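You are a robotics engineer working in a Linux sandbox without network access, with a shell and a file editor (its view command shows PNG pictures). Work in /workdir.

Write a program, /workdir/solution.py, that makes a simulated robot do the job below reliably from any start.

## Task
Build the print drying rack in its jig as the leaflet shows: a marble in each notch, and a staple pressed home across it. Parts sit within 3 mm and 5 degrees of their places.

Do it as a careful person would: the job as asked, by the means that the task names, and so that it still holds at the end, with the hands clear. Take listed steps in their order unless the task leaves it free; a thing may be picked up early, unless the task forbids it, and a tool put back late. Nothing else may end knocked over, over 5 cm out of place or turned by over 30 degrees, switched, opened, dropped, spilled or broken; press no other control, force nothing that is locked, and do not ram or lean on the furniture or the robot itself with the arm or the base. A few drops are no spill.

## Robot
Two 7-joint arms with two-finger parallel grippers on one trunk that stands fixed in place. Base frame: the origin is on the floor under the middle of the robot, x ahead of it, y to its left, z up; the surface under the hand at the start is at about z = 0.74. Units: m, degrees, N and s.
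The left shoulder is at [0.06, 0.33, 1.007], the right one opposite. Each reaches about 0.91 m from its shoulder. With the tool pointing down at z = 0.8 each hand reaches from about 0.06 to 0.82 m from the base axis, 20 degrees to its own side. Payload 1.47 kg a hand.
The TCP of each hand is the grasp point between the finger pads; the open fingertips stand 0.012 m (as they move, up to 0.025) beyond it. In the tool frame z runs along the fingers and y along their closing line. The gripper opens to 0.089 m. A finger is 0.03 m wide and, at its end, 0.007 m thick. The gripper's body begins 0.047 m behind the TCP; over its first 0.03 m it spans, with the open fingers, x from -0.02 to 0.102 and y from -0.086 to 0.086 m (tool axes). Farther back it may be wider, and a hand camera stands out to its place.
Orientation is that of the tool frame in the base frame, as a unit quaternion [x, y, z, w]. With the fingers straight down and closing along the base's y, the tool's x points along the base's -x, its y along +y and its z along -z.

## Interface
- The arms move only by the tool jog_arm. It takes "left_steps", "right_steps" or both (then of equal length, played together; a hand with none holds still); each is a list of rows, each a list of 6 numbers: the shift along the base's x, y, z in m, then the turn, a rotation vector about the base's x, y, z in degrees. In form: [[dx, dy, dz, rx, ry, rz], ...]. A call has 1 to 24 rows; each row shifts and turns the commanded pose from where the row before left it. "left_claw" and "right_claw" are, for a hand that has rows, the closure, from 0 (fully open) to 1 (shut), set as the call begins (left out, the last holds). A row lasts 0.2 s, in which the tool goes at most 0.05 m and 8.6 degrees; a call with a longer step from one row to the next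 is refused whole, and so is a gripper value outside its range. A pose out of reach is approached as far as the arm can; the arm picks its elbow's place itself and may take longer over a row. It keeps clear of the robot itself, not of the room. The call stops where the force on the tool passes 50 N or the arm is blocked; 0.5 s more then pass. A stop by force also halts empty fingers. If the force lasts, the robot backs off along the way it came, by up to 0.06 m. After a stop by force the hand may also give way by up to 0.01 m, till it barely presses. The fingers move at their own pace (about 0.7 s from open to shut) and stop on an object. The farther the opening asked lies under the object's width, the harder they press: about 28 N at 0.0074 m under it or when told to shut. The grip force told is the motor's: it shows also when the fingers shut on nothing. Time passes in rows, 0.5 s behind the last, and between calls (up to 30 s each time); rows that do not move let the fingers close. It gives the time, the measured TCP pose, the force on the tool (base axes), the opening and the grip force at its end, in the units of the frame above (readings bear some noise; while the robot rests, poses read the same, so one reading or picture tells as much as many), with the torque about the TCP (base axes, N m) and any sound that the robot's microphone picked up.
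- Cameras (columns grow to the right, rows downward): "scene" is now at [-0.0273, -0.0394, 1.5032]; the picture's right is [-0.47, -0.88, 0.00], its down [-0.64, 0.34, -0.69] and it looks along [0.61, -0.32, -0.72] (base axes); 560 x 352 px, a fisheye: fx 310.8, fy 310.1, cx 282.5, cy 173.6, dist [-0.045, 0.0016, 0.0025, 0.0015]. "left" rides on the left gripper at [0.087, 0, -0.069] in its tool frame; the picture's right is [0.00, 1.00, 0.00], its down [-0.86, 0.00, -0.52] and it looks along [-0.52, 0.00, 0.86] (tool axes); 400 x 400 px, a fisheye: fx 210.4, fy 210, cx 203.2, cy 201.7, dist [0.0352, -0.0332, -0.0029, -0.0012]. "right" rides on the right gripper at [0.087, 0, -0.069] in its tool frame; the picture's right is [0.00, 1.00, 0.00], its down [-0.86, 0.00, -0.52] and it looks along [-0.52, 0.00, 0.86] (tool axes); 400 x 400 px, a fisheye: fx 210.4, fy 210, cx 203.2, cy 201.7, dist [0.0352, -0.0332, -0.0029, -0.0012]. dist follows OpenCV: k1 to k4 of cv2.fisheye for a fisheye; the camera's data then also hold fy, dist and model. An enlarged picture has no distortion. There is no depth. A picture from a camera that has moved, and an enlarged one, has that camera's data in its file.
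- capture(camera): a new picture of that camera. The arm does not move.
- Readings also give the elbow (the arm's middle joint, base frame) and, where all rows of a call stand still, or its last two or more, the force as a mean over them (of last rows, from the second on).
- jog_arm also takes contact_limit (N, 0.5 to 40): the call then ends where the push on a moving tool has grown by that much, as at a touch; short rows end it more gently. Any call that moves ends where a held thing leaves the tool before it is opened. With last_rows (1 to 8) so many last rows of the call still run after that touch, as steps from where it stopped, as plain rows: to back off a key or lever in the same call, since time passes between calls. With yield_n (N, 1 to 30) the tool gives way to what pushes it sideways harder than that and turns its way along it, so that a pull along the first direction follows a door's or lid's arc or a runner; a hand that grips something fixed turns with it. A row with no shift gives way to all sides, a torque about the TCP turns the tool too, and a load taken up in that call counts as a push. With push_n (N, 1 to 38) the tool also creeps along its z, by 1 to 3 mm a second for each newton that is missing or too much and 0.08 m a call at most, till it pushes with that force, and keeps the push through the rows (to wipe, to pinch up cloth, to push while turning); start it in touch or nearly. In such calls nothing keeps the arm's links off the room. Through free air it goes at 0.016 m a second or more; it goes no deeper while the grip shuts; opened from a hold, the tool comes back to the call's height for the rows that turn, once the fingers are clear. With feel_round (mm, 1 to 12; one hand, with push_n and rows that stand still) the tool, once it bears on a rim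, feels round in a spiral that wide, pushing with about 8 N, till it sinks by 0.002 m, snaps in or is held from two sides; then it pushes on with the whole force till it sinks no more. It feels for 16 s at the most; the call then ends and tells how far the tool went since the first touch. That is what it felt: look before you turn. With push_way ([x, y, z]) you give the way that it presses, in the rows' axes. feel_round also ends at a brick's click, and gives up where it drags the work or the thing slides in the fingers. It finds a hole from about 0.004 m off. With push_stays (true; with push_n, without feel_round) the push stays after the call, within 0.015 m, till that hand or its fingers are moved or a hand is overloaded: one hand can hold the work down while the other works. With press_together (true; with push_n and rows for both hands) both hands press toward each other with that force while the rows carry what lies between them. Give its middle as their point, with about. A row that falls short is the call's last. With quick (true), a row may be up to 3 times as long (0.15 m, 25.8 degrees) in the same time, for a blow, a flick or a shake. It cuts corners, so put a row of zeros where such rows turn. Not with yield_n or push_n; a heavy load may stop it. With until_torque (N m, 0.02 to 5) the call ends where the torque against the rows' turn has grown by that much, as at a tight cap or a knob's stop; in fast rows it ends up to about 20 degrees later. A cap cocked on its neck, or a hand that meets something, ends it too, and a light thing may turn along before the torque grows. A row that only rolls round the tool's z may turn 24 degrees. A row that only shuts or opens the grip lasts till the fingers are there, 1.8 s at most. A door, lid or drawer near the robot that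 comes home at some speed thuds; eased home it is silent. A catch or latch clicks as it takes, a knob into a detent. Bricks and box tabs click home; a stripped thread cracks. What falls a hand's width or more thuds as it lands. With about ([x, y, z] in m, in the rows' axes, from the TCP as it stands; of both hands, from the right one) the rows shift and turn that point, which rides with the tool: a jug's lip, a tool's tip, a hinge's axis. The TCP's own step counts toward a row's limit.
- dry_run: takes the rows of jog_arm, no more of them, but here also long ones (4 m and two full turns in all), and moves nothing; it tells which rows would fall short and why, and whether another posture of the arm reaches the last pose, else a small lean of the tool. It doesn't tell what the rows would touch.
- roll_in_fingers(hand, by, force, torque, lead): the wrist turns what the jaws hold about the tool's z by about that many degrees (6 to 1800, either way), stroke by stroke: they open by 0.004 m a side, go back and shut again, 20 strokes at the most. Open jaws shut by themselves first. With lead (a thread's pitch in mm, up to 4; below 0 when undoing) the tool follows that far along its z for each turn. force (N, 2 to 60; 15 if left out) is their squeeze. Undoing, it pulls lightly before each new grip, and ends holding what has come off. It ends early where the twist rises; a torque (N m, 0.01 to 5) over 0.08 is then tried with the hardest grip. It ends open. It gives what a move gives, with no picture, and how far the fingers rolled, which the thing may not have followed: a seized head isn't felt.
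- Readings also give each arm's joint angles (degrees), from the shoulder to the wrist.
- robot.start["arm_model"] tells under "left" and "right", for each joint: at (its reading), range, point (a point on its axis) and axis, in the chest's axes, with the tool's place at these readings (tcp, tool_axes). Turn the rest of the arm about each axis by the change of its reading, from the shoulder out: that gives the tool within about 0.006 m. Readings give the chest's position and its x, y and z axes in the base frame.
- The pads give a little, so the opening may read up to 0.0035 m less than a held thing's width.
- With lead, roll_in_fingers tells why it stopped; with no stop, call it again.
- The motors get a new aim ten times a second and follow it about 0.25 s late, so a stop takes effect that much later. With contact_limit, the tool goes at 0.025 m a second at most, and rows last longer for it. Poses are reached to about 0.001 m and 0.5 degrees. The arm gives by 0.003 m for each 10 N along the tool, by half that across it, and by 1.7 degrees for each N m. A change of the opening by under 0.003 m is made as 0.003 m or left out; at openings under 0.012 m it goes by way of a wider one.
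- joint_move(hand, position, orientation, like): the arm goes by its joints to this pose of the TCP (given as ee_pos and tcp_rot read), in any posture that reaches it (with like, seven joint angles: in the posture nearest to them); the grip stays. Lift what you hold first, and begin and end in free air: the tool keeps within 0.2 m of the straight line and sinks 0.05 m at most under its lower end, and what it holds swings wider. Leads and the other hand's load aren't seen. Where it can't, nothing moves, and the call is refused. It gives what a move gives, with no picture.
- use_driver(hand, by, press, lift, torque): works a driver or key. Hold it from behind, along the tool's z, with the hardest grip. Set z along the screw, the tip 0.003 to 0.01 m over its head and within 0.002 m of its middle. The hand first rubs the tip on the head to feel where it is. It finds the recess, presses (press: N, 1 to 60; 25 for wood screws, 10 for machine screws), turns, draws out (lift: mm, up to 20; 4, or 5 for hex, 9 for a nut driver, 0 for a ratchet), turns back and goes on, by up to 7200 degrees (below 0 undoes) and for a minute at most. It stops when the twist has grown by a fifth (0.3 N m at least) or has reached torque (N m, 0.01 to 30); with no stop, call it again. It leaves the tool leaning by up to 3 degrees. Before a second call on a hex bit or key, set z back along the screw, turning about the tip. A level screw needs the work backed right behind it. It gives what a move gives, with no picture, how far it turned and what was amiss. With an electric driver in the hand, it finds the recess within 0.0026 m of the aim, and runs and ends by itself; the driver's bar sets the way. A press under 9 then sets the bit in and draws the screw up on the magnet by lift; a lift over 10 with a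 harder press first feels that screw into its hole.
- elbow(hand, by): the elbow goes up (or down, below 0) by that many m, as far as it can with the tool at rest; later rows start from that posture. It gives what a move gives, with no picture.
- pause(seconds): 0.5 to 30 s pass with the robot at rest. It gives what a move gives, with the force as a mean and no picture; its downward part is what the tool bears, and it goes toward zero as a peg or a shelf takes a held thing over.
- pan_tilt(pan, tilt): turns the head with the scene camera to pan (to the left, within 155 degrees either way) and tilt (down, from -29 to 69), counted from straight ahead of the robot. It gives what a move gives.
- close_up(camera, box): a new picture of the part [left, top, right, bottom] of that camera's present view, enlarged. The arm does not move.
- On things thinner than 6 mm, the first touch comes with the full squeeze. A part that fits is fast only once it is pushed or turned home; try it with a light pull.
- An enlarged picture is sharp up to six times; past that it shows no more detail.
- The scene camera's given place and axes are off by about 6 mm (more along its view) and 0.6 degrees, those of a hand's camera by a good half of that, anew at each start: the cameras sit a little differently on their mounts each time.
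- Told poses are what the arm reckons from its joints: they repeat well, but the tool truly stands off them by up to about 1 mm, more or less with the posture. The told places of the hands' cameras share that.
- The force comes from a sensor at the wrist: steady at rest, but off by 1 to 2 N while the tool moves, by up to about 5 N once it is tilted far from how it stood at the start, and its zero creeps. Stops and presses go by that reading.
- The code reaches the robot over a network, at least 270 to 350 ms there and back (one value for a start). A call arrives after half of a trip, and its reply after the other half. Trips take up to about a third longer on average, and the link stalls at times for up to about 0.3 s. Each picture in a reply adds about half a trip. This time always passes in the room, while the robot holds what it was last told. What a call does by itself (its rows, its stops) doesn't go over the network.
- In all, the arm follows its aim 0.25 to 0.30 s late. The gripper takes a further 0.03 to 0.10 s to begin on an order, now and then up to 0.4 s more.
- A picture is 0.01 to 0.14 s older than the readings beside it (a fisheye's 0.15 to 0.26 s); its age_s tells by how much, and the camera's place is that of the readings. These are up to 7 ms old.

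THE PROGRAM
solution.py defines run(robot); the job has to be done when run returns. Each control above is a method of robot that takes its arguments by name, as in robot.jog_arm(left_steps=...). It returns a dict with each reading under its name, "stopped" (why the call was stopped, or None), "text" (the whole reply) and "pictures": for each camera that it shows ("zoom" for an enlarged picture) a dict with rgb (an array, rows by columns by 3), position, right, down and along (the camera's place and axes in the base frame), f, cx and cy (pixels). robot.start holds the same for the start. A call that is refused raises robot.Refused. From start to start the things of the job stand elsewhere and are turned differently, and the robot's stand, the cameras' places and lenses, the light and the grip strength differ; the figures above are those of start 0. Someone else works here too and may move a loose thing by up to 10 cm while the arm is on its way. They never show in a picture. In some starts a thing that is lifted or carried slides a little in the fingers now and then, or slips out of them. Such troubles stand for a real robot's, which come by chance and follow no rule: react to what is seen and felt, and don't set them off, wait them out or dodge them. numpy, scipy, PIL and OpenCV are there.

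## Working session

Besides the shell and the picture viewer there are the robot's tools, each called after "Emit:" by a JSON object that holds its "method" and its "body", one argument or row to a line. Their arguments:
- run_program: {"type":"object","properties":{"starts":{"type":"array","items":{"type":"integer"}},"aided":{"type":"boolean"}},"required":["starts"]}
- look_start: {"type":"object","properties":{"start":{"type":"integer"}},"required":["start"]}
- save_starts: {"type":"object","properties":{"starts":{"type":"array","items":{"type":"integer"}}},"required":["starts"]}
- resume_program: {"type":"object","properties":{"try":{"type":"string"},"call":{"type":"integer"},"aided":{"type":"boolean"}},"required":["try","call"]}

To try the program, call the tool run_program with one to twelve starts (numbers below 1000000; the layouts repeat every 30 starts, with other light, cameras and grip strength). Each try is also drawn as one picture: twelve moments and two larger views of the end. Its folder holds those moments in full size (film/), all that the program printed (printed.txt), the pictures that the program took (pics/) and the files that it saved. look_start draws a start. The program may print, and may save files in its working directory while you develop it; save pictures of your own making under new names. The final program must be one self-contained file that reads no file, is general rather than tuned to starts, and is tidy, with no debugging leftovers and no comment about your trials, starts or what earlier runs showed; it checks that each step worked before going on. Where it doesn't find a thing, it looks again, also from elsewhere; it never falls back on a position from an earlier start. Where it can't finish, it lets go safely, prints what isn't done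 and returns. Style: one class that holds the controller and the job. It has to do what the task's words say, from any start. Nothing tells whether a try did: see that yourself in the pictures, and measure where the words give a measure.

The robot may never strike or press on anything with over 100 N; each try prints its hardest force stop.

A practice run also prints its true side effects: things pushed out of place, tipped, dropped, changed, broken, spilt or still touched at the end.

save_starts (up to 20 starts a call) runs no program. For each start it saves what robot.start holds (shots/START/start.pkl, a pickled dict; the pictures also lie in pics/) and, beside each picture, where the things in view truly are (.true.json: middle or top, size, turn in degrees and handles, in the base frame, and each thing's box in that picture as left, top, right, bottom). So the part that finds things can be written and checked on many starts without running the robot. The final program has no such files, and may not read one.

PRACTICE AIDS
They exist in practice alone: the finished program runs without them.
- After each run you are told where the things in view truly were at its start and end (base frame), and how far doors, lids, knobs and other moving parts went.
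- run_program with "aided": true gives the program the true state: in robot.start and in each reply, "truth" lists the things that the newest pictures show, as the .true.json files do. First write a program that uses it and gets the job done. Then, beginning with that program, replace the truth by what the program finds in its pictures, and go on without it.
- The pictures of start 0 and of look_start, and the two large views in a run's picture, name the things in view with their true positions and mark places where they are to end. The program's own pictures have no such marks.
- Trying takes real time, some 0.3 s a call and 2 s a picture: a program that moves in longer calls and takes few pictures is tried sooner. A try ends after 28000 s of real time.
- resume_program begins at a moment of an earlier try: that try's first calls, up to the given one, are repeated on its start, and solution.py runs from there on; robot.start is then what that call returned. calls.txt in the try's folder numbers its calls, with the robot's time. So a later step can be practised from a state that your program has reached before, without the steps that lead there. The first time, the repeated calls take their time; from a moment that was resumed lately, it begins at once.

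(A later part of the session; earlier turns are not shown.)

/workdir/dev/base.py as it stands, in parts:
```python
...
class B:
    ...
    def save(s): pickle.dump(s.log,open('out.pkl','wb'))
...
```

Emit:
{"method": "run_program", "body": {
  "starts": [410,411,412,413,414,415,416,417,418,419]
}}

```text
start 410: the program ran to its end; ended at 418 s after 202 calls; force stops 0; side effects: none; picture: runs/046_start410/film.png
truly, at the start (base frame, m): notched rail middle [0.547, -0.254, 0.753], turned -90.0 degrees; blue marble middle [0.495, -0.415, 0.75], turned 178.0 degrees; blue marble middle [0.439, -0.192, 0.75], turned 146.0 degrees; blue marble middle [0.697, -0.522, 0.75], turned -47.0 degrees; wire staple middle [0.55, -0.055, 0.757], turned -90.0 degrees; wire staple middle [0.595, -0.055, 0.757], turned -90.0 degrees; wire staple middle [0.64, -0.055, 0.757], turned -90.0 degrees; white sample box right front ear middle [0.528, 0.137, 0.741], turned to -0.0 degrees (shut 90.0, open 0.0); blue bundle middle [0.615, 0.055, 0.748], turned 0.0 degrees; white sample box right side middle [0.615, 0.137, 0.741], turned to 0.0 degrees (shut 90.0, open 0.0); white sample box inner wall middle [0.468, 0.29, 0.741], turned to -0.0 degrees (shut 90.0, open 0.0); white sample box wall top middle [0.497, 0.29, 0.741], turned to -0.0 degrees (shut 90.0, open 0.0); white sample box front wall middle [0.527, 0.29, 0.741], turned to -0.0 degrees (shut 90.0, open 0.0)
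truly, at the end (base frame, m): notched rail middle [0.636, -0.255, 0.762], turned -90.0 degrees; blue marble middle [0.632, -0.253, 0.763], turned 134.0 degrees; blue marble middle [0.633, -0.328, 0.763], turned 146.0 degrees; blue marble middle [0.632, -0.176, 0.763], turned 136.0 degrees; wire staple middle [0.633, -0.331, 0.768], turned -90.0 degrees; wire staple middle [0.633, -0.255, 0.768], turned -90.0 degrees; wire staple middle [0.633, -0.179, 0.768], turned -90.0 degrees; drying rack leaflet middle [0.886, -0.211, 0.873], turned -103.0 degrees; white sample box inner wall middle [0.468, 0.29, 0.741], turned to -0.0 degrees (shut 90.0, open 0.0); white sample box wall top middle [0.497, 0.29, 0.741], turned to -0.0 degrees (shut 90.0, open 0.0); blue bundle middle [0.615, 0.055, 0.748], turned 0.0 degrees; white sample box front wall middle [0.527, 0.29, 0.741], turned to -0.0 degrees (shut 90.0, open 0.0); white sample box right front ear middle [0.528, 0.137, 0.741], turned to -0.0 degrees (shut 90.0, open 0.0); white sample box left front ear middle [0.528, 0.443, 0.741], turned to -0.0 degrees (shut 90.0, open 0.0); white sample box middle [0.615, 0.29, 0.741], turned -90.0 degrees; white sample box right side middle [0.615, 0.137, 0.741], turned to 0.0 degrees (shut 90.0, open 0.0)
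truly, parts that move: white sample box right front ear turns from 90 (shut) to 0 (open) degrees: -0 at the start, -0 to -0 on the way, -0 at the end; white sample box right side turns from 90 (shut) to 0 (open) degrees: 0 at the start, 0 to 0 on the way, 0 at the end; white sample box inner wall turns from 90 (shut) to 0 (open) degrees: -0 at the start, -0 to -0 on the way, -0 at the end; white sample box wall top turns from 90 (shut) to 0 (open) degrees: -0 at the start, -0 to -0 on the way, -0 at the end; white sample box front wall turns from 90 (shut) to 0 (open) degrees: -0 at the start, -0 to -0 on the way, -0 at the end; white sample box left front ear turns from 90 (shut) to 0 (open) degrees: -0 at the start, -0 to -0 on the way, -0 at the end; white sample box left side turns from 90 (shut) to 0 (open) degrees: 0 at the start, 0 to 0 on the way, 0 at the end; white sample box right back ear turns from 90 (shut) to 0 (open) degrees: 0 at the start, 0 to 0 on the way, 0 at the end

start 411: the program ran to its end; ended at 430 s after 211 calls; force stops 0; side effects: none; picture: runs/046_start411/film.png
truly, at the start (base frame, m): notched rail middle [0.4, -0.248, 0.753], turned 88.0 degrees; blue marble middle [0.339, -0.188, 0.75], turned 28.0 degrees; blue marble middle [0.525, -0.159, 0.759], turned -132.0 degrees; blue marble middle [0.467, -0.303, 0.75], turned -161.0 degrees; wire staple middle [0.45, -0.005, 0.757], turned -90.0 degrees; white sample box right front ear middle [0.428, 0.187, 0.741], turned to -0.0 degrees (shut 90.0, open 0.0); blue bundle middle [0.515, 0.105, 0.748], turned 0.0 degrees; white sample box right side middle [0.515, 0.187, 0.741], turned to 0.0 degrees (shut 90.0, open 0.0); white sample box right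 back ear middle [0.603, 0.187, 0.741], turned to 0.0 degrees (shut 90.0, open 0.0); white sample box inner wall middle [0.368, 0.34, 0.741], turned to -0.0 degrees (shut 90.0, open 0.0); white sample box wall top middle [0.397, 0.34, 0.741], turned to -0.0 degrees (shut 90.0, open 0.0); white sample box front wall middle [0.427, 0.34, 0.741], turned to -0.0 degrees (shut 90.0, open 0.0); white sample box middle [0.515, 0.34, 0.741], turned -90.0 degrees; drying rack leaflet middle [0.777, -0.2, 0.873], turned -108.0 degrees
truly, at the end (base frame, m): notched rail middle [0.535, -0.205, 0.762], turned -90.0 degrees; blue marble middle [0.533, -0.279, 0.763], turned 28.0 degrees; blue marble middle [0.533, -0.202, 0.763], turned -135.0 degrees; blue marble middle [0.533, -0.126, 0.763], turned -71.0 degrees; wire staple middle [0.532, -0.281, 0.768], turned -90.0 degrees; wire staple middle [0.532, -0.205, 0.768], turned -90.0 degrees; wire staple middle [0.532, -0.129, 0.768], turned -90.0 degrees; drying rack leaflet middle [0.777, -0.2, 0.873], turned -108.0 degrees; white sample box inner wall middle [0.368, 0.34, 0.741], turned to -0.0 degrees (shut 90.0, open 0.0); white sample box wall top middle [0.397, 0.34, 0.741], turned to -0.0 degrees (shut 90.0, open 0.0); white sample box front wall middle [0.427, 0.34, 0.741], turned to -0.0 degrees (shut 90.0, open 0.0); white sample box right front ear middle [0.428, 0.187, 0.741], turned to -0.0 degrees (shut 90.0, open 0.0); blue bundle middle [0.515, 0.105, 0.748], turned 0.0 degrees; white sample box middle [0.515, 0.34, 0.741], turned -90.0 degrees; white sample box right side middle [0.515, 0.187, 0.741], turned to 0.0 degrees (shut 90.0, open 0.0); white sample box left front ear middle [0.428, 0.493, 0.741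], turned to -0.0 degrees (shut 90.0, open 0.0)
truly, parts that move: white sample box right front ear turns from 90 (shut) to 0 (open) degrees: -0 at the start, -0 to -0 on the way, -0 at the end; white sample box right side turns from 90 (shut) to 0 (open) degrees: 0 at the start, 0 to 0 on the way, 0 at the end; white sample box right back ear turns from 90 (shut) to 0 (open) degrees: 0 at the start, 0 to 0 on the way, 0 at the end; white sample box inner wall turns from 90 (shut) to 0 (open) degrees: -0 at the start, -0 to -0 on the way, -0 at the end; white sample box wall top turns from 90 (shut) to 0 (open) degrees: -0 at the start, -0 to -0 on the way, -0 at the end; white sample box front wall turns from 90 (shut) to 0 (open) degrees: -0 at the start, -0 to -0 on the way, -0 at the end; white sample box left front ear turns from 90 (shut) to 0 (open) degrees: -0 at the start, -0 to -0 on the way, -0 at the end; white sample box back wall turns from 90 (shut) to 0 (open) degrees: -0 at the start, -0 to -0 on the way, -0 at the end

start 412: the program ran to its end; ended at 389 s after 195 calls; force stops 0; side effects: none; picture: runs/046_start412/film.png
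truly, at the start (base frame, m): notched rail middle [0.408, -0.122, 0.753], turned -88.0 degrees; blue marble middle [0.651, -0.354, 0.75], turned -52.0 degrees; blue marble middle [0.486, -0.265, 0.75], turned 161.0 degrees; blue marble middle [0.558, -0.459, 0.764], turned -112.0 degrees; wire staple middle [0.5, -0.055, 0.757], turned -90.0 degrees; wire staple middle [0.545, -0.055, 0.757], turned -90.0 degrees; wire staple middle [0.59, -0.055, 0.757], turned -90.0 degrees; white sample box right front ear middle [0.478, 0.137, 0.741], turned to -0.0 degrees (shut 90.0, open 0.0); blue bundle middle [0.565, 0.055, 0.748], turned 0.0 degrees; white sample box right side middle [0.565, 0.137, 0.741], turned to 0.0 degrees (shut 90.0, open 0.0); white sample box right back ear middle [0.653, 0.137, 0.741], turned to 0.0 degrees (shut 90.0, open 0.0); white sample box wall top middle [0.447, 0.29, 0.741], turned to -0.0 degrees (shut 90.0, open 0.0); white sample box front wall middle [0.477, 0.29, 0.741], turned to -0.0 degrees (shut 90.0, open 0.0); white sample box inner wall middle [0.418, 0.29, 0.741], turned to -0.0 degrees (shut 90.0, open 0.0); white sample box middle [0.565, 0.29, 0.741], turned -90.0 degrees; white sample box right lid wing middle [0.739, 0.149, 0.741], turned to 0.0 degrees (shut 90.0, open 0.0)
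truly, at the end (base frame, m): notched rail middle [0.585, -0.254, 0.762], turned -90.0 degrees; blue marble middle [0.584, -0.175, 0.763], turned 38.0 degrees; blue marble middle [0.584, -0.253, 0.763], turned 161.0 degrees; blue marble middle [0.583, -0.328, 0.763], turned -37.0 degrees; wire staple middle [0.582, -0.33, 0.768], turned -90.0 degrees; wire staple middle [0.582, -0.254, 0.768], turned -90.0 degrees; wire staple middle [0.582, -0.178, 0.768], turned -90.0 degrees; drying rack leaflet middle [0.842, -0.294, 0.873], turned -100.0 degrees; white sample box inner wall middle [0.418, 0.29, 0.741], turned to -0.0 degrees (shut 90.0, open 0.0); white sample box wall top middle [0.447, 0.29, 0.741], turned to -0.0 degrees (shut 90.0, open 0.0); white sample box front wall middle [0.477, 0.29, 0.741], turned to -0.0 degrees (shut 90.0, open 0.0); blue bundle middle [0.565, 0.055, 0.748], turned 0.0 degrees; white sample box right front ear middle [0.478, 0.137, 0.741], turned to -0.0 degrees (shut 90.0, open 0.0); white sample box middle [0.565, 0.29, 0.741], turned -90.0 degrees; white sample box left front ear middle [0.478, 0.443, 0.741], turned to -0.0 degrees (shut 90.0, open 0.0); white sample box right side middle [0.565, 0.137, 0.741], turned to 0.0 degrees (shut 90.0, open 0.0)
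truly, parts that move: white sample box right front ear turns from 90 (shut) to 0 (open) degrees: -0 at the start, -0 to -0 on the way, -0 at the end; white sample box right side turns from 90 (shut) to 0 (open) degrees: 0 at the start, 0 to 0 on the way, 0 at the end; white sample box right back ear turns from 90 (shut) to 0 (open) degrees: 0 at the start, 0 to 0 on the way, 0 at the end; white sample box wall top turns from 90 (shut) to 0 (open) degrees: -0 at the start, -0 to -0 on the way, -0 at the end; white sample box front wall turns from 90 (shut) to 0 (open) degrees: -0 at the start, -0 to -0 on the way, -0 at the end; white sample box inner wall turns from 90 (shut) to 0 (open) degrees: -0 at the start, -0 to -0 on the way, -0 at the end; white sample box right lid wing turns from 90 (shut) to 0 (open) degrees: 0 at the start, 0 to 0 on the way, 0 at the end; white sample box left front ear turns from 90 (shut) to 0 (open) degrees: -0 at the start, -0 to -0 on the way, -0 at the end

start 413: the program ran to its end; ended at 514 s after 252 calls; force stops 0; side effects: none; picture: runs/046_start413/film.png
truly, at the start (base frame, m): notched rail middle [0.489, -0.238, 0.753], turned -95.0 degrees; blue marble middle [0.618, -0.495, 0.75], turned 142.0 degrees; blue marble middle [0.529, -0.505, 0.75], turned -42.0 degrees; blue marble middle [0.384, -0.205, 0.75], turned -174.0 degrees; wire staple middle [0.5, -0.055, 0.757], turned -90.0 degrees; wire staple middle [0.545, -0.055, 0.757], turned -90.0 degrees; wire staple middle [0.59, -0.055, 0.757], turned -90.0 degrees; blue bundle middle [0.565, 0.055, 0.748], turned 0.0 degrees; white sample box right front ear middle [0.478, 0.137, 0.741], turned to -0.0 degrees (shut 90.0,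 open 0.0); white sample box right side middle [0.565, 0.137, 0.741], turned to 0.0 degrees (shut 90.0, open 0.0); white sample box right back ear middle [0.653, 0.137, 0.741], turned to 0.0 degrees (shut 90.0, open 0.0); white sample box right lid wing middle [0.739, 0.149, 0.741], turned to 0.0 degrees (shut 90.0, open 0.0); white sample box front wall middle [0.477, 0.29, 0.741], turned to -0.0 degrees (shut 90.0, open 0.0); white sample box wall top middle [0.447, 0.29, 0.741], turned to -0.0 degrees (shut 90.0, open 0.0); white sample box middle [0.565, 0.29, 0.741], turned -90.0 degrees; white sample box inner wall middle [0.418, 0.29, 0.741], turned to -0.0 degrees (shut 90.0, open 0.0)
truly, at the end (base frame, m): notched rail middle [0.585, -0.255, 0.762], turned -90.0 degrees; blue marble middle [0.583, -0.176, 0.763], turned -38.0 degrees; blue marble middle [0.584, -0.252, 0.763], turned 140.0 degrees; blue marble middle [0.583, -0.328, 0.763], turned -174.0 degrees; wire staple middle [0.582, -0.331, 0.768], turned 90.0 degrees; wire staple middle [0.582, -0.255, 0.768], turned -90.0 degrees; wire staple middle [0.582, -0.179, 0.768], turned -90.0 degrees; drying rack leaflet middle [0.818, -0.293, 0.873], turned -82.0 degrees; white sample box inner wall middle [0.418, 0.29, 0.741], turned to -0.0 degrees (shut 90.0, open 0.0); white sample box wall top middle [0.447, 0.29, 0.741], turned to -0.0 degrees (shut 90.0, open 0.0); white sample box front wall middle [0.477, 0.29, 0.741], turned to -0.0 degrees (shut 90.0, open 0.0); blue bundle middle [0.565, 0.055, 0.748], turned 0.0 degrees; white sample box right front ear middle [0.478, 0.137, 0.741], turned to -0.0 degrees (shut 90.0, open 0.0); white sample box middle [0.565, 0.29, 0.741], turned -90.0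 degrees; white sample box left front ear middle [0.478, 0.443, 0.741], turned to -0.0 degrees (shut 90.0, open 0.0); white sample box right side middle [0.565, 0.137, 0.741], turned to 0.0 degrees (shut 90.0, open 0.0)
truly, parts that move: white sample box right front ear turns from 90 (shut) to 0 (open) degrees: -0 at the start, -0 to -0 on the way, -0 at the end; white sample box right side turns from 90 (shut) to 0 (open) degrees: 0 at the start, 0 to 0 on the way, 0 at the end; white sample box right back ear turns from 90 (shut) to 0 (open) degrees: 0 at the start, 0 to 0 on the way, 0 at the end; white sample box right lid wing turns from 90 (shut) to 0 (open) degrees: 0 at the start, 0 to 0 on the way, 0 at the end; white sample box front wall turns from 90 (shut) to 0 (open) degrees: -0 at the start, -0 to -0 on the way, -0 at the end; white sample box wall top turns from 90 (shut) to 0 (open) degrees: -0 at the start, -0 to -0 on the way, -0 at the end; white sample box inner wall turns from 90 (shut) to 0 (open) degrees: -0 at the start, -0 to -0 on the way, -0 at the end; white sample box left front ear turns from 90 (shut) to 0 (open) degrees: -0 at the start, -0 to -0 on the way, -0 at the end

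start 414: the program ran to its end; ended at 406 s after 199 calls; force stops 0; side effects: none; picture: runs/046_start414/film.png
truly, at the start (base frame, m): notched rail middle [0.514, -0.102, 0.753], turned -96.0 degrees; blue marble middle [0.623, -0.393, 0.764], turned 56.0 degrees; blue marble middle [0.501, -0.38, 0.75], turned 55.0 degrees; blue marble middle [0.604, -0.124, 0.75], turned 10.0 degrees; wire staple middle [0.645, -0.005, 0.757], turned -90.0 degrees; white sample box right front ear middle [0.578, 0.187, 0.741], turned to -0.0 degrees (shut 90.0, open 0.0); blue bundle middle [0.665, 0.105, 0.748], turned 0.0 degrees; white sample box right side middle [0.665, 0.187, 0.741], turned to 0.0 degrees (shut 90.0, open 0.0); white sample box inner wall middle [0.518, 0.34, 0.741], turned to -0.0 degrees (shut 90.0, open 0.0); white sample box wall top middle [0.547, 0.34, 0.741], turned to -0.0 degrees (shut 90.0, open 0.0); white sample box front wall middle [0.577, 0.34, 0.741], turned to -0.0 degrees (shut 90.0, open 0.0); white sample box middle [0.665, 0.34, 0.741], turned -90.0 degrees; white sample box right back ear middle [0.753, 0.187, 0.741], turned to 0.0 degrees (shut 90.0, open 0.0); drying rack leaflet middle [0.842, -0.208, 0.873], turned -91.0 degrees
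truly, at the end (base frame, m): notched rail middle [0.685, -0.205, 0.762], turned -90.0 degrees; blue marble middle [0.683, -0.203, 0.763], turned 116.0 degrees; blue marble middle [0.682, -0.278, 0.763], turned 100.0 degrees; blue marble middle [0.683, -0.126, 0.763], turned 70.0 degrees; wire staple middle [0.682, -0.281, 0.768], turned -90.0 degrees; wire staple middle [0.682, -0.205, 0.768], turned -90.0 degrees; wire staple middle [0.682, -0.129, 0.768], turned -90.0 degrees; drying rack leaflet middle [0.842, -0.208, 0.873], turned -91.0 degrees; blue bundle middle [0.665, 0.105, 0.748], turned 0.0 degrees; white sample box inner wall middle [0.518, 0.34, 0.741], turned to -0.0 degrees (shut 90.0, open 0.0); white sample box wall top middle [0.547, 0.34, 0.741], turned to -0.0 degrees (shut 90.0, open 0.0); white sample box front wall middle [0.577, 0.34, 0.741], turned to -0.0 degrees (shut 90.0, open 0.0); white sample box right front ear middle [0.578, 0.187, 0.741], turned to -0.0 degrees (shut 90.0, open 0.0); white sample box right side middle [0.665, 0.187, 0.741], turned to 0.0 degrees (shut 90.0, open 0.0); white sample box right back ear middle [0.753, 0.187, 0.741], turned to 0.0 degrees (shut 90.0, open 0.0); white sample box middle [0.665, 0.34, 0.741], turned -90.0 degrees
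truly, parts that move: white sample box right front ear turns from 90 (shut) to 0 (open) degrees: -0 at the start, -0 to -0 on the way, -0 at the end; white sample box right side turns from 90 (shut) to 0 (open) degrees: 0 at the start, 0 to 0 on the way, 0 at the end; white sample box inner wall turns from 90 (shut) to 0 (open) degrees: -0 at the start, -0 to -0 on the way, -0 at the end; white sample box wall top turns from 90 (shut) to 0 (open) degrees: -0 at the start, -0 to -0 on the way, -0 at the end; white sample box front wall turns from 90 (shut) to 0 (open) degrees: -0 at the start, -0 to -0 on the way, -0 at the end; white sample box right back ear turns from 90 (shut) to 0 (open) degrees: 0 at the start, 0 to 0 on the way, 0 at the end; white sample box left front ear turns from 90 (shut) to 0 (open) degrees: -0 at the start, -0 to -0 on the way, -0 at the end; white sample box right lid wing turns from 90 (shut) to 0 (open) degrees: 0 at the start, 0 to 0 on the way, 0 at the end

start 415: the program ran to its end; ended at 487 s after 213 calls; force stops 0; side effects: none; picture: runs/046_start415/film.png
truly, at the start (base frame, m): notched rail middle [0.385, -0.319, 0.753], turned 90.0 degrees; blue marble middle [0.609, -0.312, 0.75], turned -150.0 degrees; blue marble middle [0.623, -0.467, 0.75], turned -80.0 degrees; blue marble middle [0.61, -0.396, 0.75], turned 156.0 degrees; wire staple middle [0.45, -0.105, 0.757], turned -90.0 degrees; wire staple middle [0.495, -0.105, 0.757], turned -90.0 degrees; wire staple middle [0.54, -0.105, 0.757], turned -90.0 degrees; blue bundle middle [0.515, 0.005, 0.748], turned 0.0 degrees; white sample box right side middle [0.515, 0.087, 0.741], turned to 0.0 degrees (shut 90.0, open 0.0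); white sample box right front ear middle [0.428, 0.087, 0.741], turned to -0.0 degrees (shut 90.0, open 0.0); white sample box right back ear middle [0.603, 0.087, 0.741], turned to 0.0 degrees (shut 90.0, open 0.0); white sample box right lid wing middle [0.69, 0.099, 0.741], turned to 0.0 degrees (shut 90.0, open 0.0); white sample box middle [0.515, 0.24, 0.741], turned -90.0 degrees; white sample box front wall middle [0.427, 0.24, 0.741], turned to -0.0 degrees (shut 90.0, open 0.0); white sample box back wall middle [0.604, 0.24, 0.741], turned to -0.0 degrees (shut 90.0, open 0.0); white sample box wall top middle [0.397, 0.24, 0.741], turned to -0.0 degrees (shut 90.0, open 0.0)
truly, at the end (base frame, m): notched rail middle [0.535, -0.305, 0.762], turned -90.0 degrees; blue marble middle [0.533, -0.226, 0.763], turned -60.0 degrees; blue marble middle [0.534, -0.38, 0.763], turned -81.0 degrees; blue marble middle [0.533, -0.302, 0.763], turned -114.0 degrees; wire staple middle [0.532, -0.381, 0.768], turned -90.0 degrees; wire staple middle [0.532, -0.305, 0.768], turned -90.0 degrees; wire staple middle [0.532, -0.229, 0.768], turned -90.0 degrees; drying rack leaflet middle [0.799, -0.31, 0.873], turned -78.0 degrees; white sample box inner wall middle [0.368, 0.24, 0.741], turned to -0.0 degrees (shut 90.0, open 0.0); white sample box wall top middle [0.397, 0.24, 0.741], turned to -0.0 degrees (shut 90.0, open 0.0); white sample box front wall middle [0.427, 0.24, 0.741], turned to -0.0 degrees (shut 90.0, open 0.0); blue bundle middle [0.515, 0.005, 0.748], turned 0.0 degrees; white sample box left front ear middle [0.428, 0.393, 0.741], turned to -0.0 degrees (shut 90.0, open 0.0); white sample box middle [0.515, 0.24, 0.741], turned -90.0 degrees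; white sample box left side middle [0.515, 0.393, 0.741], turned to 0.0 degrees (shut 90.0, open 0.0); white sample box right front ear middle [0.428, 0.087, 0.741], turned to -0.0 degrees (shut 90.0, open 0.0)
truly, parts that move: white sample box right side turns from 90 (shut) to 0 (open) degrees: 0 at the start, 0 to 0 on the way, 0 at the end; white sample box right front ear turns from 90 (shut) to 0 (open) degrees: -0 at the start, -0 to -0 on the way, -0 at the end; white sample box right back ear turns from 90 (shut) to 0 (open) degrees: 0 at the start, 0 to 0 on the way, 0 at the end; white sample box right lid wing turns from 90 (shut) to 0 (open) degrees: 0 at the start, 0 to 0 on the way, 0 at the end; white sample box front wall turns from 90 (shut) to 0 (open) degrees: -0 at the start, -0 to -0 on the way, -0 at the end; white sample box back wall turns from 90 (shut) to 0 (open) degrees: -0 at the start, -0 to -0 on the way, -0 at the end; white sample box wall top turns from 90 (shut) to 0 (open) degrees: -0 at the start, -0 to -0 on the way, -0 at the end; white sample box inner wall turns from 90 (shut) to 0 (open) degrees: -0 at the start, -0 to -0 on the way, -0 at the end

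start 416: the program ran to its end; ended at 441 s after 218 calls; force stops 0; side effects: none; picture: runs/046_start416/film.png
truly, at the start (base frame, m): notched rail middle [0.429, -0.242, 0.753], turned -90.0 degrees; blue marble middle [0.575, -0.178, 0.759], turned -92.0 degrees; blue marble middle [0.641, -0.375, 0.75], turned -171.0 degrees; blue marble middle [0.523, -0.252, 0.75], turned 119.0 degrees; wire staple middle [0.5, -0.005, 0.757], turned -90.0 degrees; wire staple middle [0.59, -0.005, 0.757], turned -90.0 degrees; blue bundle middle [0.565, 0.105, 0.748], turned 0.0 degrees; white sample box right front ear middle [0.478, 0.187, 0.741], turned to -0.0 degrees (shut 90.0, open 0.0); white sample box right side middle [0.565, 0.187, 0.741], turned to 0.0 degrees (shut 90.0, open 0.0); white sample box right back ear middle [0.653, 0.187, 0.741], turned to 0.0 degrees (shut 90.0, open 0.0); white sample box wall top middle [0.447, 0.34, 0.741], turned to -0.0 degrees (shut 90.0, open 0.0); white sample box front wall middle [0.477, 0.34, 0.741], turned to -0.0 degrees (shut 90.0, open 0.0); white sample box inner wall middle [0.418, 0.34, 0.741], turned to -0.0 degrees (shut 90.0, open 0.0); white sample box middle [0.565, 0.34, 0.741], turned -90.0 degrees; white sample box right lid wing middle [0.739, 0.199, 0.741], turned to 0.0 degrees (shut 90.0, open 0.0); white sample box back wall middle [0.653, 0.34, 0.741], turned to -0.0 degrees (shut 90.0, open 0.0)
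truly, at the end (base frame, m): notched rail middle [0.586, -0.204, 0.762], turned -90.0 degrees; blue marble middle [0.584, -0.277, 0.763], turned -81.0 degrees; blue marble middle [0.583, -0.201, 0.763], turned -96.0 degrees; blue marble middle [0.583, -0.125, 0.763], turned -151.0 degrees; wire staple middle [0.583, -0.28, 0.768], turned -90.0 degrees; wire staple middle [0.583, -0.204, 0.768], turned -90.0 degrees; wire staple middle [0.582, -0.128, 0.768], turned -89.0 degrees; drying rack leaflet middle [0.845, -0.212, 0.873], turned -91.0 degrees; white sample box inner wall middle [0.418, 0.34, 0.741], turned to -0.0 degrees (shut 90.0, open 0.0); white sample box wall top middle [0.447, 0.34, 0.741], turned to -0.0 degrees (shut 90.0, open 0.0); white sample box front wall middle [0.477, 0.34, 0.741], turned to -0.0 degrees (shut 90.0, open 0.0); white sample box right front ear middle [0.478, 0.187, 0.741], turned to -0.0 degrees (shut 90.0, open 0.0); blue bundle middle [0.565, 0.105, 0.748], turned 0.0 degrees; white sample box middle [0.565, 0.34, 0.741], turned -90.0 degrees; white sample box right side middle [0.565, 0.187, 0.741], turned to 0.0 degrees (shut 90.0, open 0.0); white sample box left front ear middle [0.478, 0.493, 0.741], turned to -0.0 degrees (shut 90.0, open 0.0)
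truly, parts that move: white sample box right front ear turns from 90 (shut) to 0 (open) degrees: -0 at the start, -0 to -0 on the way, -0 at the end; white sample box right side turns from 90 (shut) to 0 (open) degrees: 0 at the start, 0 to 0 on the way, 0 at the end; white sample box right back ear turns from 90 (shut) to 0 (open) degrees: 0 at the start, 0 to 0 on the way, 0 at the end; white sample box wall top turns from 90 (shut) to 0 (open) degrees: -0 at the start, -0 to -0 on the way, -0 at the end; white sample box front wall turns from 90 (shut) to 0 (open) degrees: -0 at the start, -0 to -0 on the way, -0 at the end; white sample box inner wall turns from 90 (shut) to 0 (open) degrees: -0 at the start, -0 to -0 on the way, -0 at the end; white sample box right lid wing turns from 90 (shut) to 0 (open) degrees: 0 at the start, 0 to 0 on the way, 0 at the end; white sample box back wall turns from 90 (shut) to 0 (open) degrees: -0 at the start, -0 to -0 on the way, -0 at the end

start 417: the program ran to its end; ended at 394 s after 193 calls; force stops 0; side effects: none; picture: runs/046_start417/film.png
truly, at the start (base frame, m): notched rail middle [0.458, -0.245, 0.753], turned -84.0 degrees; blue marble middle [0.669, -0.22, 0.75], turned -167.0 degrees; blue marble middle [0.52, -0.184, 0.75], turned 81.0 degrees; blue marble middle [0.494, -0.385, 0.75], turned 17.0 degrees; wire staple middle [0.5, -0.055, 0.757], turned -90.0 degrees; wire staple middle [0.545, -0.055, 0.757], turned -90.0 degrees; wire staple middle [0.59, -0.055, 0.757], turned -90.0 degrees; blue bundle middle [0.565, 0.055, 0.748], turned 0.0 degrees; white sample box right front ear middle [0.478, 0.137, 0.741], turned to -0.0 degrees (shut 90.0, open 0.0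); white sample box right side middle [0.565, 0.137, 0.741], turned to 0.0 degrees (shut 90.0, open 0.0); white sample box right back ear middle [0.653, 0.137, 0.741], turned to 0.0 degrees (shut 90.0, open 0.0); white sample box right lid wing middle [0.74, 0.149, 0.741], turned to 0.0 degrees (shut 90.0, open 0.0); white sample box front wall middle [0.477, 0.29, 0.741], turned to -0.0 degrees (shut 90.0, open 0.0); white sample box middle [0.565, 0.29, 0.741], turned -90.0 degrees; white sample box wall top middle [0.447, 0.29, 0.741], turned to -0.0 degrees (shut 90.0, open 0.0); white sample box inner wall middle [0.418, 0.29, 0.741], turned to -0.0 degrees (shut 90.0, open 0.0)
truly, at the end (base frame, m): notched rail middle [0.584, -0.255, 0.762], turned -90.0 degrees; blue marble middle [0.584, -0.252, 0.763], turned -167.0 degrees; blue marble middle [0.583, -0.176, 0.763], turned 170.0 degrees; blue marble middle [0.583, -0.328, 0.763], turned 17.0 degrees; wire staple middle [0.581, -0.331, 0.768], turned -90.0 degrees; wire staple middle [0.581, -0.255, 0.768], turned -90.0 degrees; wire staple middle [0.581, -0.179, 0.768], turned -90.0 degrees; drying rack leaflet middle [0.84, -0.283, 0.873], turned -83.0 degrees; white sample box inner wall middle [0.418, 0.29, 0.741], turned to -0.0 degrees (shut 90.0, open 0.0); white sample box wall top middle [0.447, 0.29, 0.741], turned to -0.0 degrees (shut 90.0, open 0.0); white sample box front wall middle [0.477, 0.29, 0.741], turned to -0.0 degrees (shut 90.0, open 0.0); blue bundle middle [0.565, 0.055, 0.748], turned 0.0 degrees; white sample box right front ear middle [0.478, 0.137, 0.741], turned to -0.0 degrees (shut 90.0, open 0.0); white sample box middle [0.565, 0.29, 0.741], turned -90.0 degrees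; white sample box left front ear middle [0.478, 0.443, 0.741], turned to -0.0 degrees (shut 90.0, open 0.0); white sample box right side middle [0.565, 0.137, 0.741], turned to 0.0 degrees (shut 90.0, open 0.0)
truly, parts that move: white sample box right front ear turns from 90 (shut) to 0 (open) degrees: -0 at the start, -0 to -0 on the way, -0 at the end; white sample box right side turns from 90 (shut) to 0 (open) degrees: 0 at the start, 0 to 0 on the way, 0 at the end; white sample box right back ear turns from 90 (shut) to 0 (open) degrees: 0 at the start, 0 to 0 on the way, 0 at the end; white sample box right lid wing turns from 90 (shut) to 0 (open) degrees: 0 at the start, 0 to 0 on the way, 0 at the end; white sample box front wall turns from 90 (shut) to 0 (open) degrees: -0 at the start, -0 to -0 on the way, -0 at the end; white sample box wall top turns from 90 (shut) to 0 (open) degrees: -0 at the start, -0 to -0 on the way, -0 at the end; white sample box inner wall turns from 90 (shut) to 0 (open) degrees: -0 at the start, -0 to -0 on the way, -0 at the end; white sample box left front ear turns from 90 (shut) to 0 (open) degrees: -0 at the start, -0 to -0 on the way, -0 at the end

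start 418: the program ran to its end; ended at 420 s after 200 calls; force stops 0; side effects: none; picture: runs/046_start418/film.png
truly, at the start (base frame, m): notched rail middle [0.488, -0.186, 0.753], turned -95.0 degrees; blue marble middle [0.637, -0.416, 0.75], turned -121.0 degrees; blue marble middle [0.393, -0.134, 0.75], turned 84.0 degrees; blue marble middle [0.455, -0.431, 0.75], turned 132.0 degrees; wire staple middle [0.5, -0.005, 0.757], turned -90.0 degrees; wire staple middle [0.545, -0.005, 0.757], turned -90.0 degrees; wire staple middle [0.59, -0.005, 0.757], turned -90.0 degrees; white sample box right front ear middle [0.478, 0.187, 0.741], turned to -0.0 degrees (shut 90.0, open 0.0); blue bundle middle [0.565, 0.105, 0.748], turned 0.0 degrees; white sample box right side middle [0.565, 0.187, 0.741], turned to 0.0 degrees (shut 90.0, open 0.0); white sample box inner wall middle [0.418, 0.34, 0.741], turned to -0.0 degrees (shut 90.0, open 0.0)
truly, at the end (base frame, m): notched rail middle [0.585, -0.205, 0.762], turned -90.0 degrees; blue marble middle [0.582, -0.126, 0.763], turned 164.0 degrees; blue marble middle [0.582, -0.279, 0.763], turned 83.0 degrees; blue marble middle [0.583, -0.202, 0.763], turned 12.0 degrees; wire staple middle [0.582, -0.281, 0.768], turned -90.0 degrees; wire staple middle [0.582, -0.205, 0.768], turned -90.0 degrees; wire staple middle [0.581, -0.129, 0.768], turned -90.0 degrees; drying rack leaflet middle [0.832, -0.172, 0.873], turned -102.0 degrees; white sample box inner wall middle [0.418, 0.34, 0.741], turned to -0.0 degrees (shut 90.0, open 0.0); white sample box wall top middle [0.447, 0.34, 0.741], turned to -0.0 degrees (shut 90.0, open 0.0); white sample box front wall middle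 [0.477, 0.34, 0.741], turned to -0.0 degrees (shut 90.0, open 0.0); white sample box right front ear middle [0.478, 0.187, 0.741], turned to -0.0 degrees (shut 90.0, open 0.0); blue bundle middle [0.565, 0.105, 0.748], turned 0.0 degrees; white sample box middle [0.565, 0.34, 0.741], turned -90.0 degrees; white sample box right side middle [0.565, 0.187, 0.741], turned to 0.0 degrees (shut 90.0, open 0.0); white sample box left front ear middle [0.478, 0.493, 0.741], turned to -0.0 degrees (shut 90.0, open 0.0)
truly, parts that move: white sample box right front ear turns from 90 (shut) to 0 (open) degrees: -0 at the start, -0 to -0 on the way, -0 at the end; white sample box right side turns from 90 (shut) to 0 (open) degrees: 0 at the start, 0 to 0 on the way, 0 at the end; white sample box inner wall turns from 90 (shut) to 0 (open) degrees: -0 at the start, -0 to -0 on the way, -0 at the end; white sample box wall top turns from 90 (shut) to 0 (open) degrees: -0 at the start, -0 to -0 on the way, -0 at the end; white sample box front wall turns from 90 (shut) to 0 (open) degrees: -0 at the start, -0 to -0 on the way, -0 at the end; white sample box left front ear turns from 90 (shut) to 0 (open) degrees: -0 at the start, -0 to -0 on the way, -0 at the end; white sample box back wall turns from 90 (shut) to 0 (open) degrees: -0 at the start, -0 to -0 on the way, -0 at the end; white sample box right back ear turns from 90 (shut) to 0 (open) degrees: 0 at the start, 0 to 0 on the way, 0 at the end

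start 419: the program ran to its end; ended at 413 s after 193 calls; force stops 0; side effects: none; picture: runs/046_start419/film.png
truly, at the start (base frame, m): notched rail middle [0.507, -0.22, 0.753], turned 63.0 degrees; blue marble middle [0.458, -0.371, 0.75], turned -160.0 degrees; blue marble middle [0.718, -0.068, 0.75], turned -49.0 degrees; blue marble middle [0.698, -0.243, 0.75], turned -154.0 degrees; wire staple middle [0.595, -0.005, 0.757], turned -90.0 degrees; white sample box right front ear middle [0.528, 0.187, 0.741], turned to -0.0 degrees (shut 90.0, open 0.0); blue bundle middle [0.615, 0.105, 0.748], turned 0.0 degrees; white sample box right side middle [0.615, 0.187, 0.741], turned to 0.0 degrees (shut 90.0, open 0.0); white sample box inner wall middle [0.468, 0.34, 0.741], turned to -0.0 degrees (shut 90.0, open 0.0); white sample box wall top middle [0.497, 0.34, 0.741], turned to -0.0 degrees (shut 90.0, open 0.0); white sample box front wall middle [0.527, 0.34, 0.741], turned to -0.0 degrees (shut 90.0, open 0.0); white sample box middle [0.615, 0.34, 0.741], turned -90.0 degrees; white sample box right back ear middle [0.703, 0.187, 0.741], turned to 0.0 degrees (shut 90.0, open 0.0)
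truly, at the end (base frame, m): notched rail middle [0.635, -0.205, 0.762], turned -90.0 degrees; blue marble middle [0.632, -0.278, 0.763], turned -160.0 degrees; blue marble middle [0.632, -0.202, 0.763], turned -49.0 degrees; blue marble middle [0.633, -0.127, 0.763], turned -64.0 degrees; wire staple middle [0.632, -0.281, 0.768], turned -90.0 degrees; wire staple middle [0.632, -0.205, 0.768], turned -90.0 degrees; wire staple middle [0.632, -0.129, 0.768], turned -90.0 degrees; drying rack leaflet middle [0.891, -0.2, 0.873], turned -100.0 degrees; white sample box inner wall middle [0.468, 0.34, 0.741], turned to -0.0 degrees (shut 90.0, open 0.0); blue bundle middle [0.615, 0.105, 0.748], turned 0.0 degrees; white sample box wall top middle [0.497, 0.34, 0.741], turned to -0.0 degrees (shut 90.0, open 0.0); white sample box front wall middle [0.527, 0.34, 0.741], turned to -0.0 degrees (shut 90.0, open 0.0); white sample box right front ear middle [0.528, 0.187, 0.741], turned to -0.0 degrees (shut 90.0, open 0.0); white sample box middle [0.615, 0.34, 0.741], turned -90.0 degrees; white sample box right side middle [0.615, 0.187, 0.741], turned to 0.0 degrees (shut 90.0, open 0.0); white sample box left front ear middle [0.528, 0.493, 0.741], turned to -0.0 degrees (shut 90.0, open 0.0)
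truly, parts that move: white sample box right front ear turns from 90 (shut) to 0 (open) degrees: -0 at the start, -0 to -0 on the way, -0 at the end; white sample box right side turns from 90 (shut) to 0 (open) degrees: 0 at the start, 0 to 0 on the way, 0 at the end; white sample box inner wall turns from 90 (shut) to 0 (open) degrees: -0 at the start, -0 to -0 on the way, -0 at the end; white sample box wall top turns from 90 (shut) to 0 (open) degrees: -0 at the start, -0 to -0 on the way, -0 at the end; white sample box front wall turns from 90 (shut) to 0 (open) degrees: -0 at the start, -0 to -0 on the way, -0 at the end; white sample box right back ear turns from 90 (shut) to 0 (open) degrees: 0 at the start, 0 to 0 on the way, 0 at the end; white sample box left front ear turns from 90 (shut) to 0 (open) degrees: -0 at the start, -0 to -0 on the way, -0 at the end; white sample box right lid wing turns from 90 (shut) to 0 (open) degrees: 0 at the start, 0 to 0 on the way, 0 at the end
```

```bash
cd /workdir; cat dev/slips.py; sed -n '60,64p' runs/045_start400/calls.txt | cut -c1-220; ls runs/045_start400; cmp solution.py dev/solution_044.py && echo same
```

```text
import re,glob,sys,numpy as np
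for f in sorted(glob.glob(f'/workdir/runs/{sys.argv[1]}_*/log.txt')):
    seq=[]
    def flush():
        if len(seq)>1:
            P=np.array([s[2] for s in seq]); 
            if np.abs(P-P[0]).max()>1.9 or (seq[0][0]!='marble' and (max(s[4] for s in seq)>1 or abs(abs(seq[-1][3])-90)>1)): print(f.split('/')[-2][9:],seq[0][0],' '.join(f"{s[1]}{tuple(int(round(v)) for v in s[2]-P[0])}{s[3]:.0f}/{s[4]:.0f}".replace(' ','') for s in seq))
    for l in open(f):
        m=re.match(r'INHAND (\w+) (\w+) \[(.*)\] (\S+) (\S+)',l)
        if m:
            if m[2]=='grip': flush(); seq=[]
            seq.append((m[1],m[2],np.array(m[3].split(),float),float(m[4]),float(m[5])))
    flush()
60 111.0 s close_up
61 113.6 s jog_arm
62 115.3 s jog_arm
63 116.8 s jog_arm
64 118.5 s jog_arm
calls.txt
film
film.png
pics
printed.txt
solution.py
same
```

```bash
cd /workdir && cmp solution.py dev/solution_044.py && echo same && wc -l solution.py && ls runs | tail -32 && for d in runs/04[456]_start*; do echo "$d printed=$(wc -c < $d/printed.txt) calls=$(wc -l < $d/calls.txt)"; done
```

```text
same
1391 solution.py
043_start368
043_start369
044_start390
044_start391
044_start392
044_start393
044_start394
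044_start395
044_start396
044_start397
044_start398
044_start399
045_start400
045_start401
045_start402
045_start403
045_start404
045_start405
045_start406
045_start407
045_start408
045_start409
046_start410
046_start411
046_start412
046_start413
046_start414
046_start415
046_start416
046_start417
046_start418
046_start419
runs/044_start390 printed=0 calls=244
runs/044_start391 printed=0 calls=192
runs/044_start392 printed=0 calls=198
runs/044_start393 printed=0 calls=200
runs/044_start394 printed=0 calls=215
runs/044_start395 printed=0 calls=221
runs/044_start396 printed=0 calls=194
runs/044_start397 printed=0 calls=213
runs/044_start398 printed=0 calls=196
runs/044_start399 printed=0 calls=194
runs/045_start400 printed=0 calls=282
runs/045_start401 printed=0 calls=267
runs/045_start402 printed=0 calls=192
runs/045_start403 printed=0 calls=226
runs/045_start404 printed=0 calls=196
runs/045_start405 printed=0 calls=241
runs/045_start406 printed=0 calls=194
runs/045_start407 printed=0 calls=211
runs/045_start408 printed=0 calls=196
runs/045_start409 printed=0 calls=254
runs/046_start410 printed=0 calls=202
runs/046_start411 printed=0 calls=211
runs/046_start412 printed=0 calls=195
runs/046_start413 printed=0 calls=252
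runs/046_start414 printed=0 calls=199
runs/046_start415 printed=0 calls=213
runs/046_start416 printed=0 calls=218
runs/046_start417 printed=0 calls=193
runs/046_start418 printed=0 calls=200
runs/046_start419 printed=0 calls=193
```

```bash
cd /workdir && ls runs/046_start413 runs/046_start413/film; ls runs/046_start413/pics | grep png | tr '\n' ' '; echo; ls runs/045_start400/pics | grep png | tr '\n' ' '; echo; head -c 1500 runs/046_start413/calls.txt
```

```text
runs/046_start413:
calls.txt
film
film.png
pics
printed.txt
solution.py

runs/046_start413/film:
00_0s.png
01_20s.png
02_45s.png
03_71s.png
04_98s.png
05_125s.png
06_166s.png
07_210s.png
08_268s.png
09_335s.png
10_415s.png
11_514s.png
000_left.png 000_right.png 000_scene.png 002_right.png 003_scene.png 007_right.png 009_right.png 012_zoom.png 014_zoom.png 017_right.png 021_right.png 024_right.png 028_right.png 029_right.png 030_zoom.png 032_zoom.png 033_zoom.png 037_right.png 043_right.png 054_right.png 055_zoom.png 056_zoom.png 057_zoom.png 060_zoom.png 062_right.png 063_zoom.png 065_zoom.png 066_zoom.png 070_zoom.png 076_zoom.png 084_zoom.png 086_zoom.png 090_right.png 091_zoom.png 092_zoom.png 093_zoom.png 097_zoom.png 100_zoom.png 106_zoom.png 113_zoom.png 115_zoom.png 119_right.png 120_zoom.png 121_zoom.png 122_zoom.png 126_zoom.png 129_zoom.png 135_zoom.png 141_zoom.png 144_zoom.png 145_zoom.png 148_zoom.png 158_zoom.png 161_right.png 162_zoom.png 163_zoom.png 164_zoom.png 165_zoom.png 166_zoom.png 167_zoom.png 168_zoom.png 169_zoom.png 170_zoom.png 171_zoom.png 172_zoom.png 174_zoom.png 175_zoom.png 176_zoom.png 177_zoom.png 180_zoom.png 183_zoom.png 198_zoom.png 199_zoom.png 202_zoom.png 206_zoom.png 209_zoom.png 216_zoom.png 224_zoom.png 234_zoom.png 235_zoom.png 238_zoom.png 245_zoom.png 253_zoom.png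 262_zoom.png 263_zoom.png 266_zoom.png 273_zoom.png 280_zoom.png 290_zoom.png 292_zoom.png 294_zoom.png 
000_left.png 000_right.png 000_scene.png 002_right.png 003_scene.png 006_right.png 009_right.png 011_zoom.png 014_zoom.png 016_right.png 020_right.png 023_right.png 027_right.png 028_right.png 029_zoom.png 031_zoom.png 032_zoom.png 036_right.png 043_right.png 053_right.png 054_zoom.png 056_zoom.png 057_zoom.png 059_zoom.png 062_right.png 063_zoom.png 064_zoom.png 065_zoom.png 069_zoom.png 076_zoom.png 083_zoom.png 085_zoom.png 089_right.png 090_zoom.png 091_zoom.png 092_zoom.png 097_zoom.png 103_zoom.png 110_zoom.png 113_zoom.png 116_right.png 117_zoom.png 118_zoom.png 120_zoom.png 123_zoom.png 129_zoom.png 136_zoom.png 138_zoom.png 139_zoom.png 143_zoom.png 150_zoom.png 158_zoom.png 167_zoom.png 168_zoom.png 172_zoom.png 179_zoom.png 187_zoom.png 195_zoom.png 196_zoom.png 200_zoom.png 206_zoom.png 210_right.png 211_zoom.png 212_zoom.png 213_zoom.png 214_zoom.png 215_zoom.png 216_zoom.png 217_zoom.png 218_zoom.png 219_zoom.png 220_zoom.png 221_zoom.png 222_zoom.png 223_zoom.png 224_zoom.png 225_zoom.png 229_zoom.png 231_zoom.png 242_zoom.png 245_right.png 246_zoom.png 247_zoom.png 248_zoom.png 249_zoom.png 250_zoom.png 252_zoom.png 253_zoom.png 254_zoom.png 255_zoom.png 256_zoom.png 257_zoom.png 258_zoom.png 259_zoom.png 260_zoom.png 261_zoom.png 264_zoom.png 266_zoom.png 282_zoom.png 283_zoom.png 286_zoom.png 290_zoom.png 293_zoom.png 304_zoom.png 306_zoom.png 314_zoom.png 324_zoom.png 326_zoom.png 328_zoom.png 
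1 3.1 s jog_arm
2 3.5 s capture
3 3.9 s capture
4 7.3 s joint_move
5 9.1 s jog_arm
6 9.4 s capture
7 11.4 s joint_move
8 11.7 s capture
9 14.5 s jog_arm
10 14.8 s close_up
11 17.0 s jog_arm
12 17.3 s close_up
13 19.6 s jog_arm
14 19.9 s capture
15 22.6 s jog_arm
16 25.3 s joint_move
17 25.6 s capture
18 31.3 s joint_move
19 31.6 s capture
20 39.0 s joint_move
21 40.6 s jog_arm
22 40.9 s capture
23 42.2 s capture
24 45.3 s close_up
25 46.0 s close_up
26 46.7 s close_up
27 48.7 s jog_arm
28 51.3 s joint_move
29 51.6 s capture
30 55.9 s jog_arm
31 57.8 s jog_arm
32 60.6 s jog_arm
33 62.3 s joint_move
34 62.6 s capture
35 65.1 s jog_arm
36 68.1 s jog_arm
37 69.4 s jog_arm
38 71.2 s jog_arm
39 73.2 s jog_arm
40 76.0 s joint_move
41 77.6 s jog_arm
42 77.9 s capture
43 81.2 s close_up
44 81.8 s close_up
45 82.4 s close_up
46 85.4 s joint_move
47 85.7 s close_up
48 88.5 s joint_move
49 88.8 s capture
50 91.7 s close_up
51 92.4 s close_up
52 93.0 s close_up
53 94.9 s jog_arm
54 97.8 s joint_move
55 98.1 s close_up
56 102.1 s jog_arm
57 103.5 s jog_arm
58 105.7 s jog_arm
59 108.6 s joint_move
60 108.9 s close_up
61 111.1 s jog_arm
62 112.7 s jog_arm
63 114.1 s jog_arm
64 115.8 s jog_arm
65 117.8 s joint_move
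66 118.1 s close_up
67 119.8 s joint_move
68 120.1 s close_up
69 123.7 s joint_move
70 125.1 s jog_arm
71 125.4 s capture
72 128.3 s close_up
73 128.9 s close_up
74 129.6 s close_up
75 132.2 s jog_arm
76 138.8 s joint_move
77 139.1 s close_up
78 141.6 s joint_move
79 141.9 s close_
```

```bash
cd /workdir && mkdir -p dev/view && cat > dev/view/mont.py <<'E'
import sys,glob,os
from PIL import Image,ImageDraw
def mont(d,names,out,cols=6,s=300):
    rows=(len(names)+cols-1)//cols
    im=Image.new('RGB',(cols*s,rows*s))
    for i,n in enumerate(names):
        f=glob.glob(f'{d}/pics/{n:03d}_*.png')[0]
        p=Image.open(f).convert('RGB'); p.thumbnail((s,s))
        ImageDraw.Draw(p).text((4,4),os.path.basename(f),fill=(255,0,0))
        im.paste(p,((i%cols)*s,(i//cols)*s))
    im.save(out)
mont('runs/046_start413',[144,145,148,158,161,174,177,180,183,198,199,202,206,209,216,224,290,294],'dev/view/m413.png')
mont('runs/045_start400',[195,196,200,206,210,225,229,231,242,245,261,264,266,282,286,290,293,304,306,314,324,326,328],'dev/view/m400.png')
E
python3 dev/view/mont.py
python3 - <<'E'
import glob,itertools
for d in sorted(glob.glob('/workdir/runs/04[456]_start*')):
    c=[l.split()[-1] for l in open(d+'/calls.txt')]
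    runs=[];i=0
    for k,g in itertools.groupby(c):
        n=len(list(g))
        if k=='close_up' and n>=6: runs.append((i+1,n))
        i+=n
    print(d.split('/')[-1],len(c),runs)
E
```

```text
044_start390 244 []
044_start391 192 []
044_start392 198 []
044_start393 200 []
044_start394 215 []
044_start395 221 []
044_start396 194 []
044_start397 213 []
044_start398 196 []
044_start399 194 []
045_start400 282 [(175, 15), (208, 15)]
045_start401 267 []
045_start402 192 []
045_start403 226 []
045_start404 196 []
045_start405 241 []
045_start406 194 []
045_start407 211 []
045_start408 196 []
045_start409 254 []
046_start410 202 []
046_start411 211 []
046_start412 195 []
046_start413 252 [(132, 15)]
046_start414 199 []
046_start415 213 []
046_start416 218 []
046_start417 193 []
046_start418 200 []
046_start419 193 []
```

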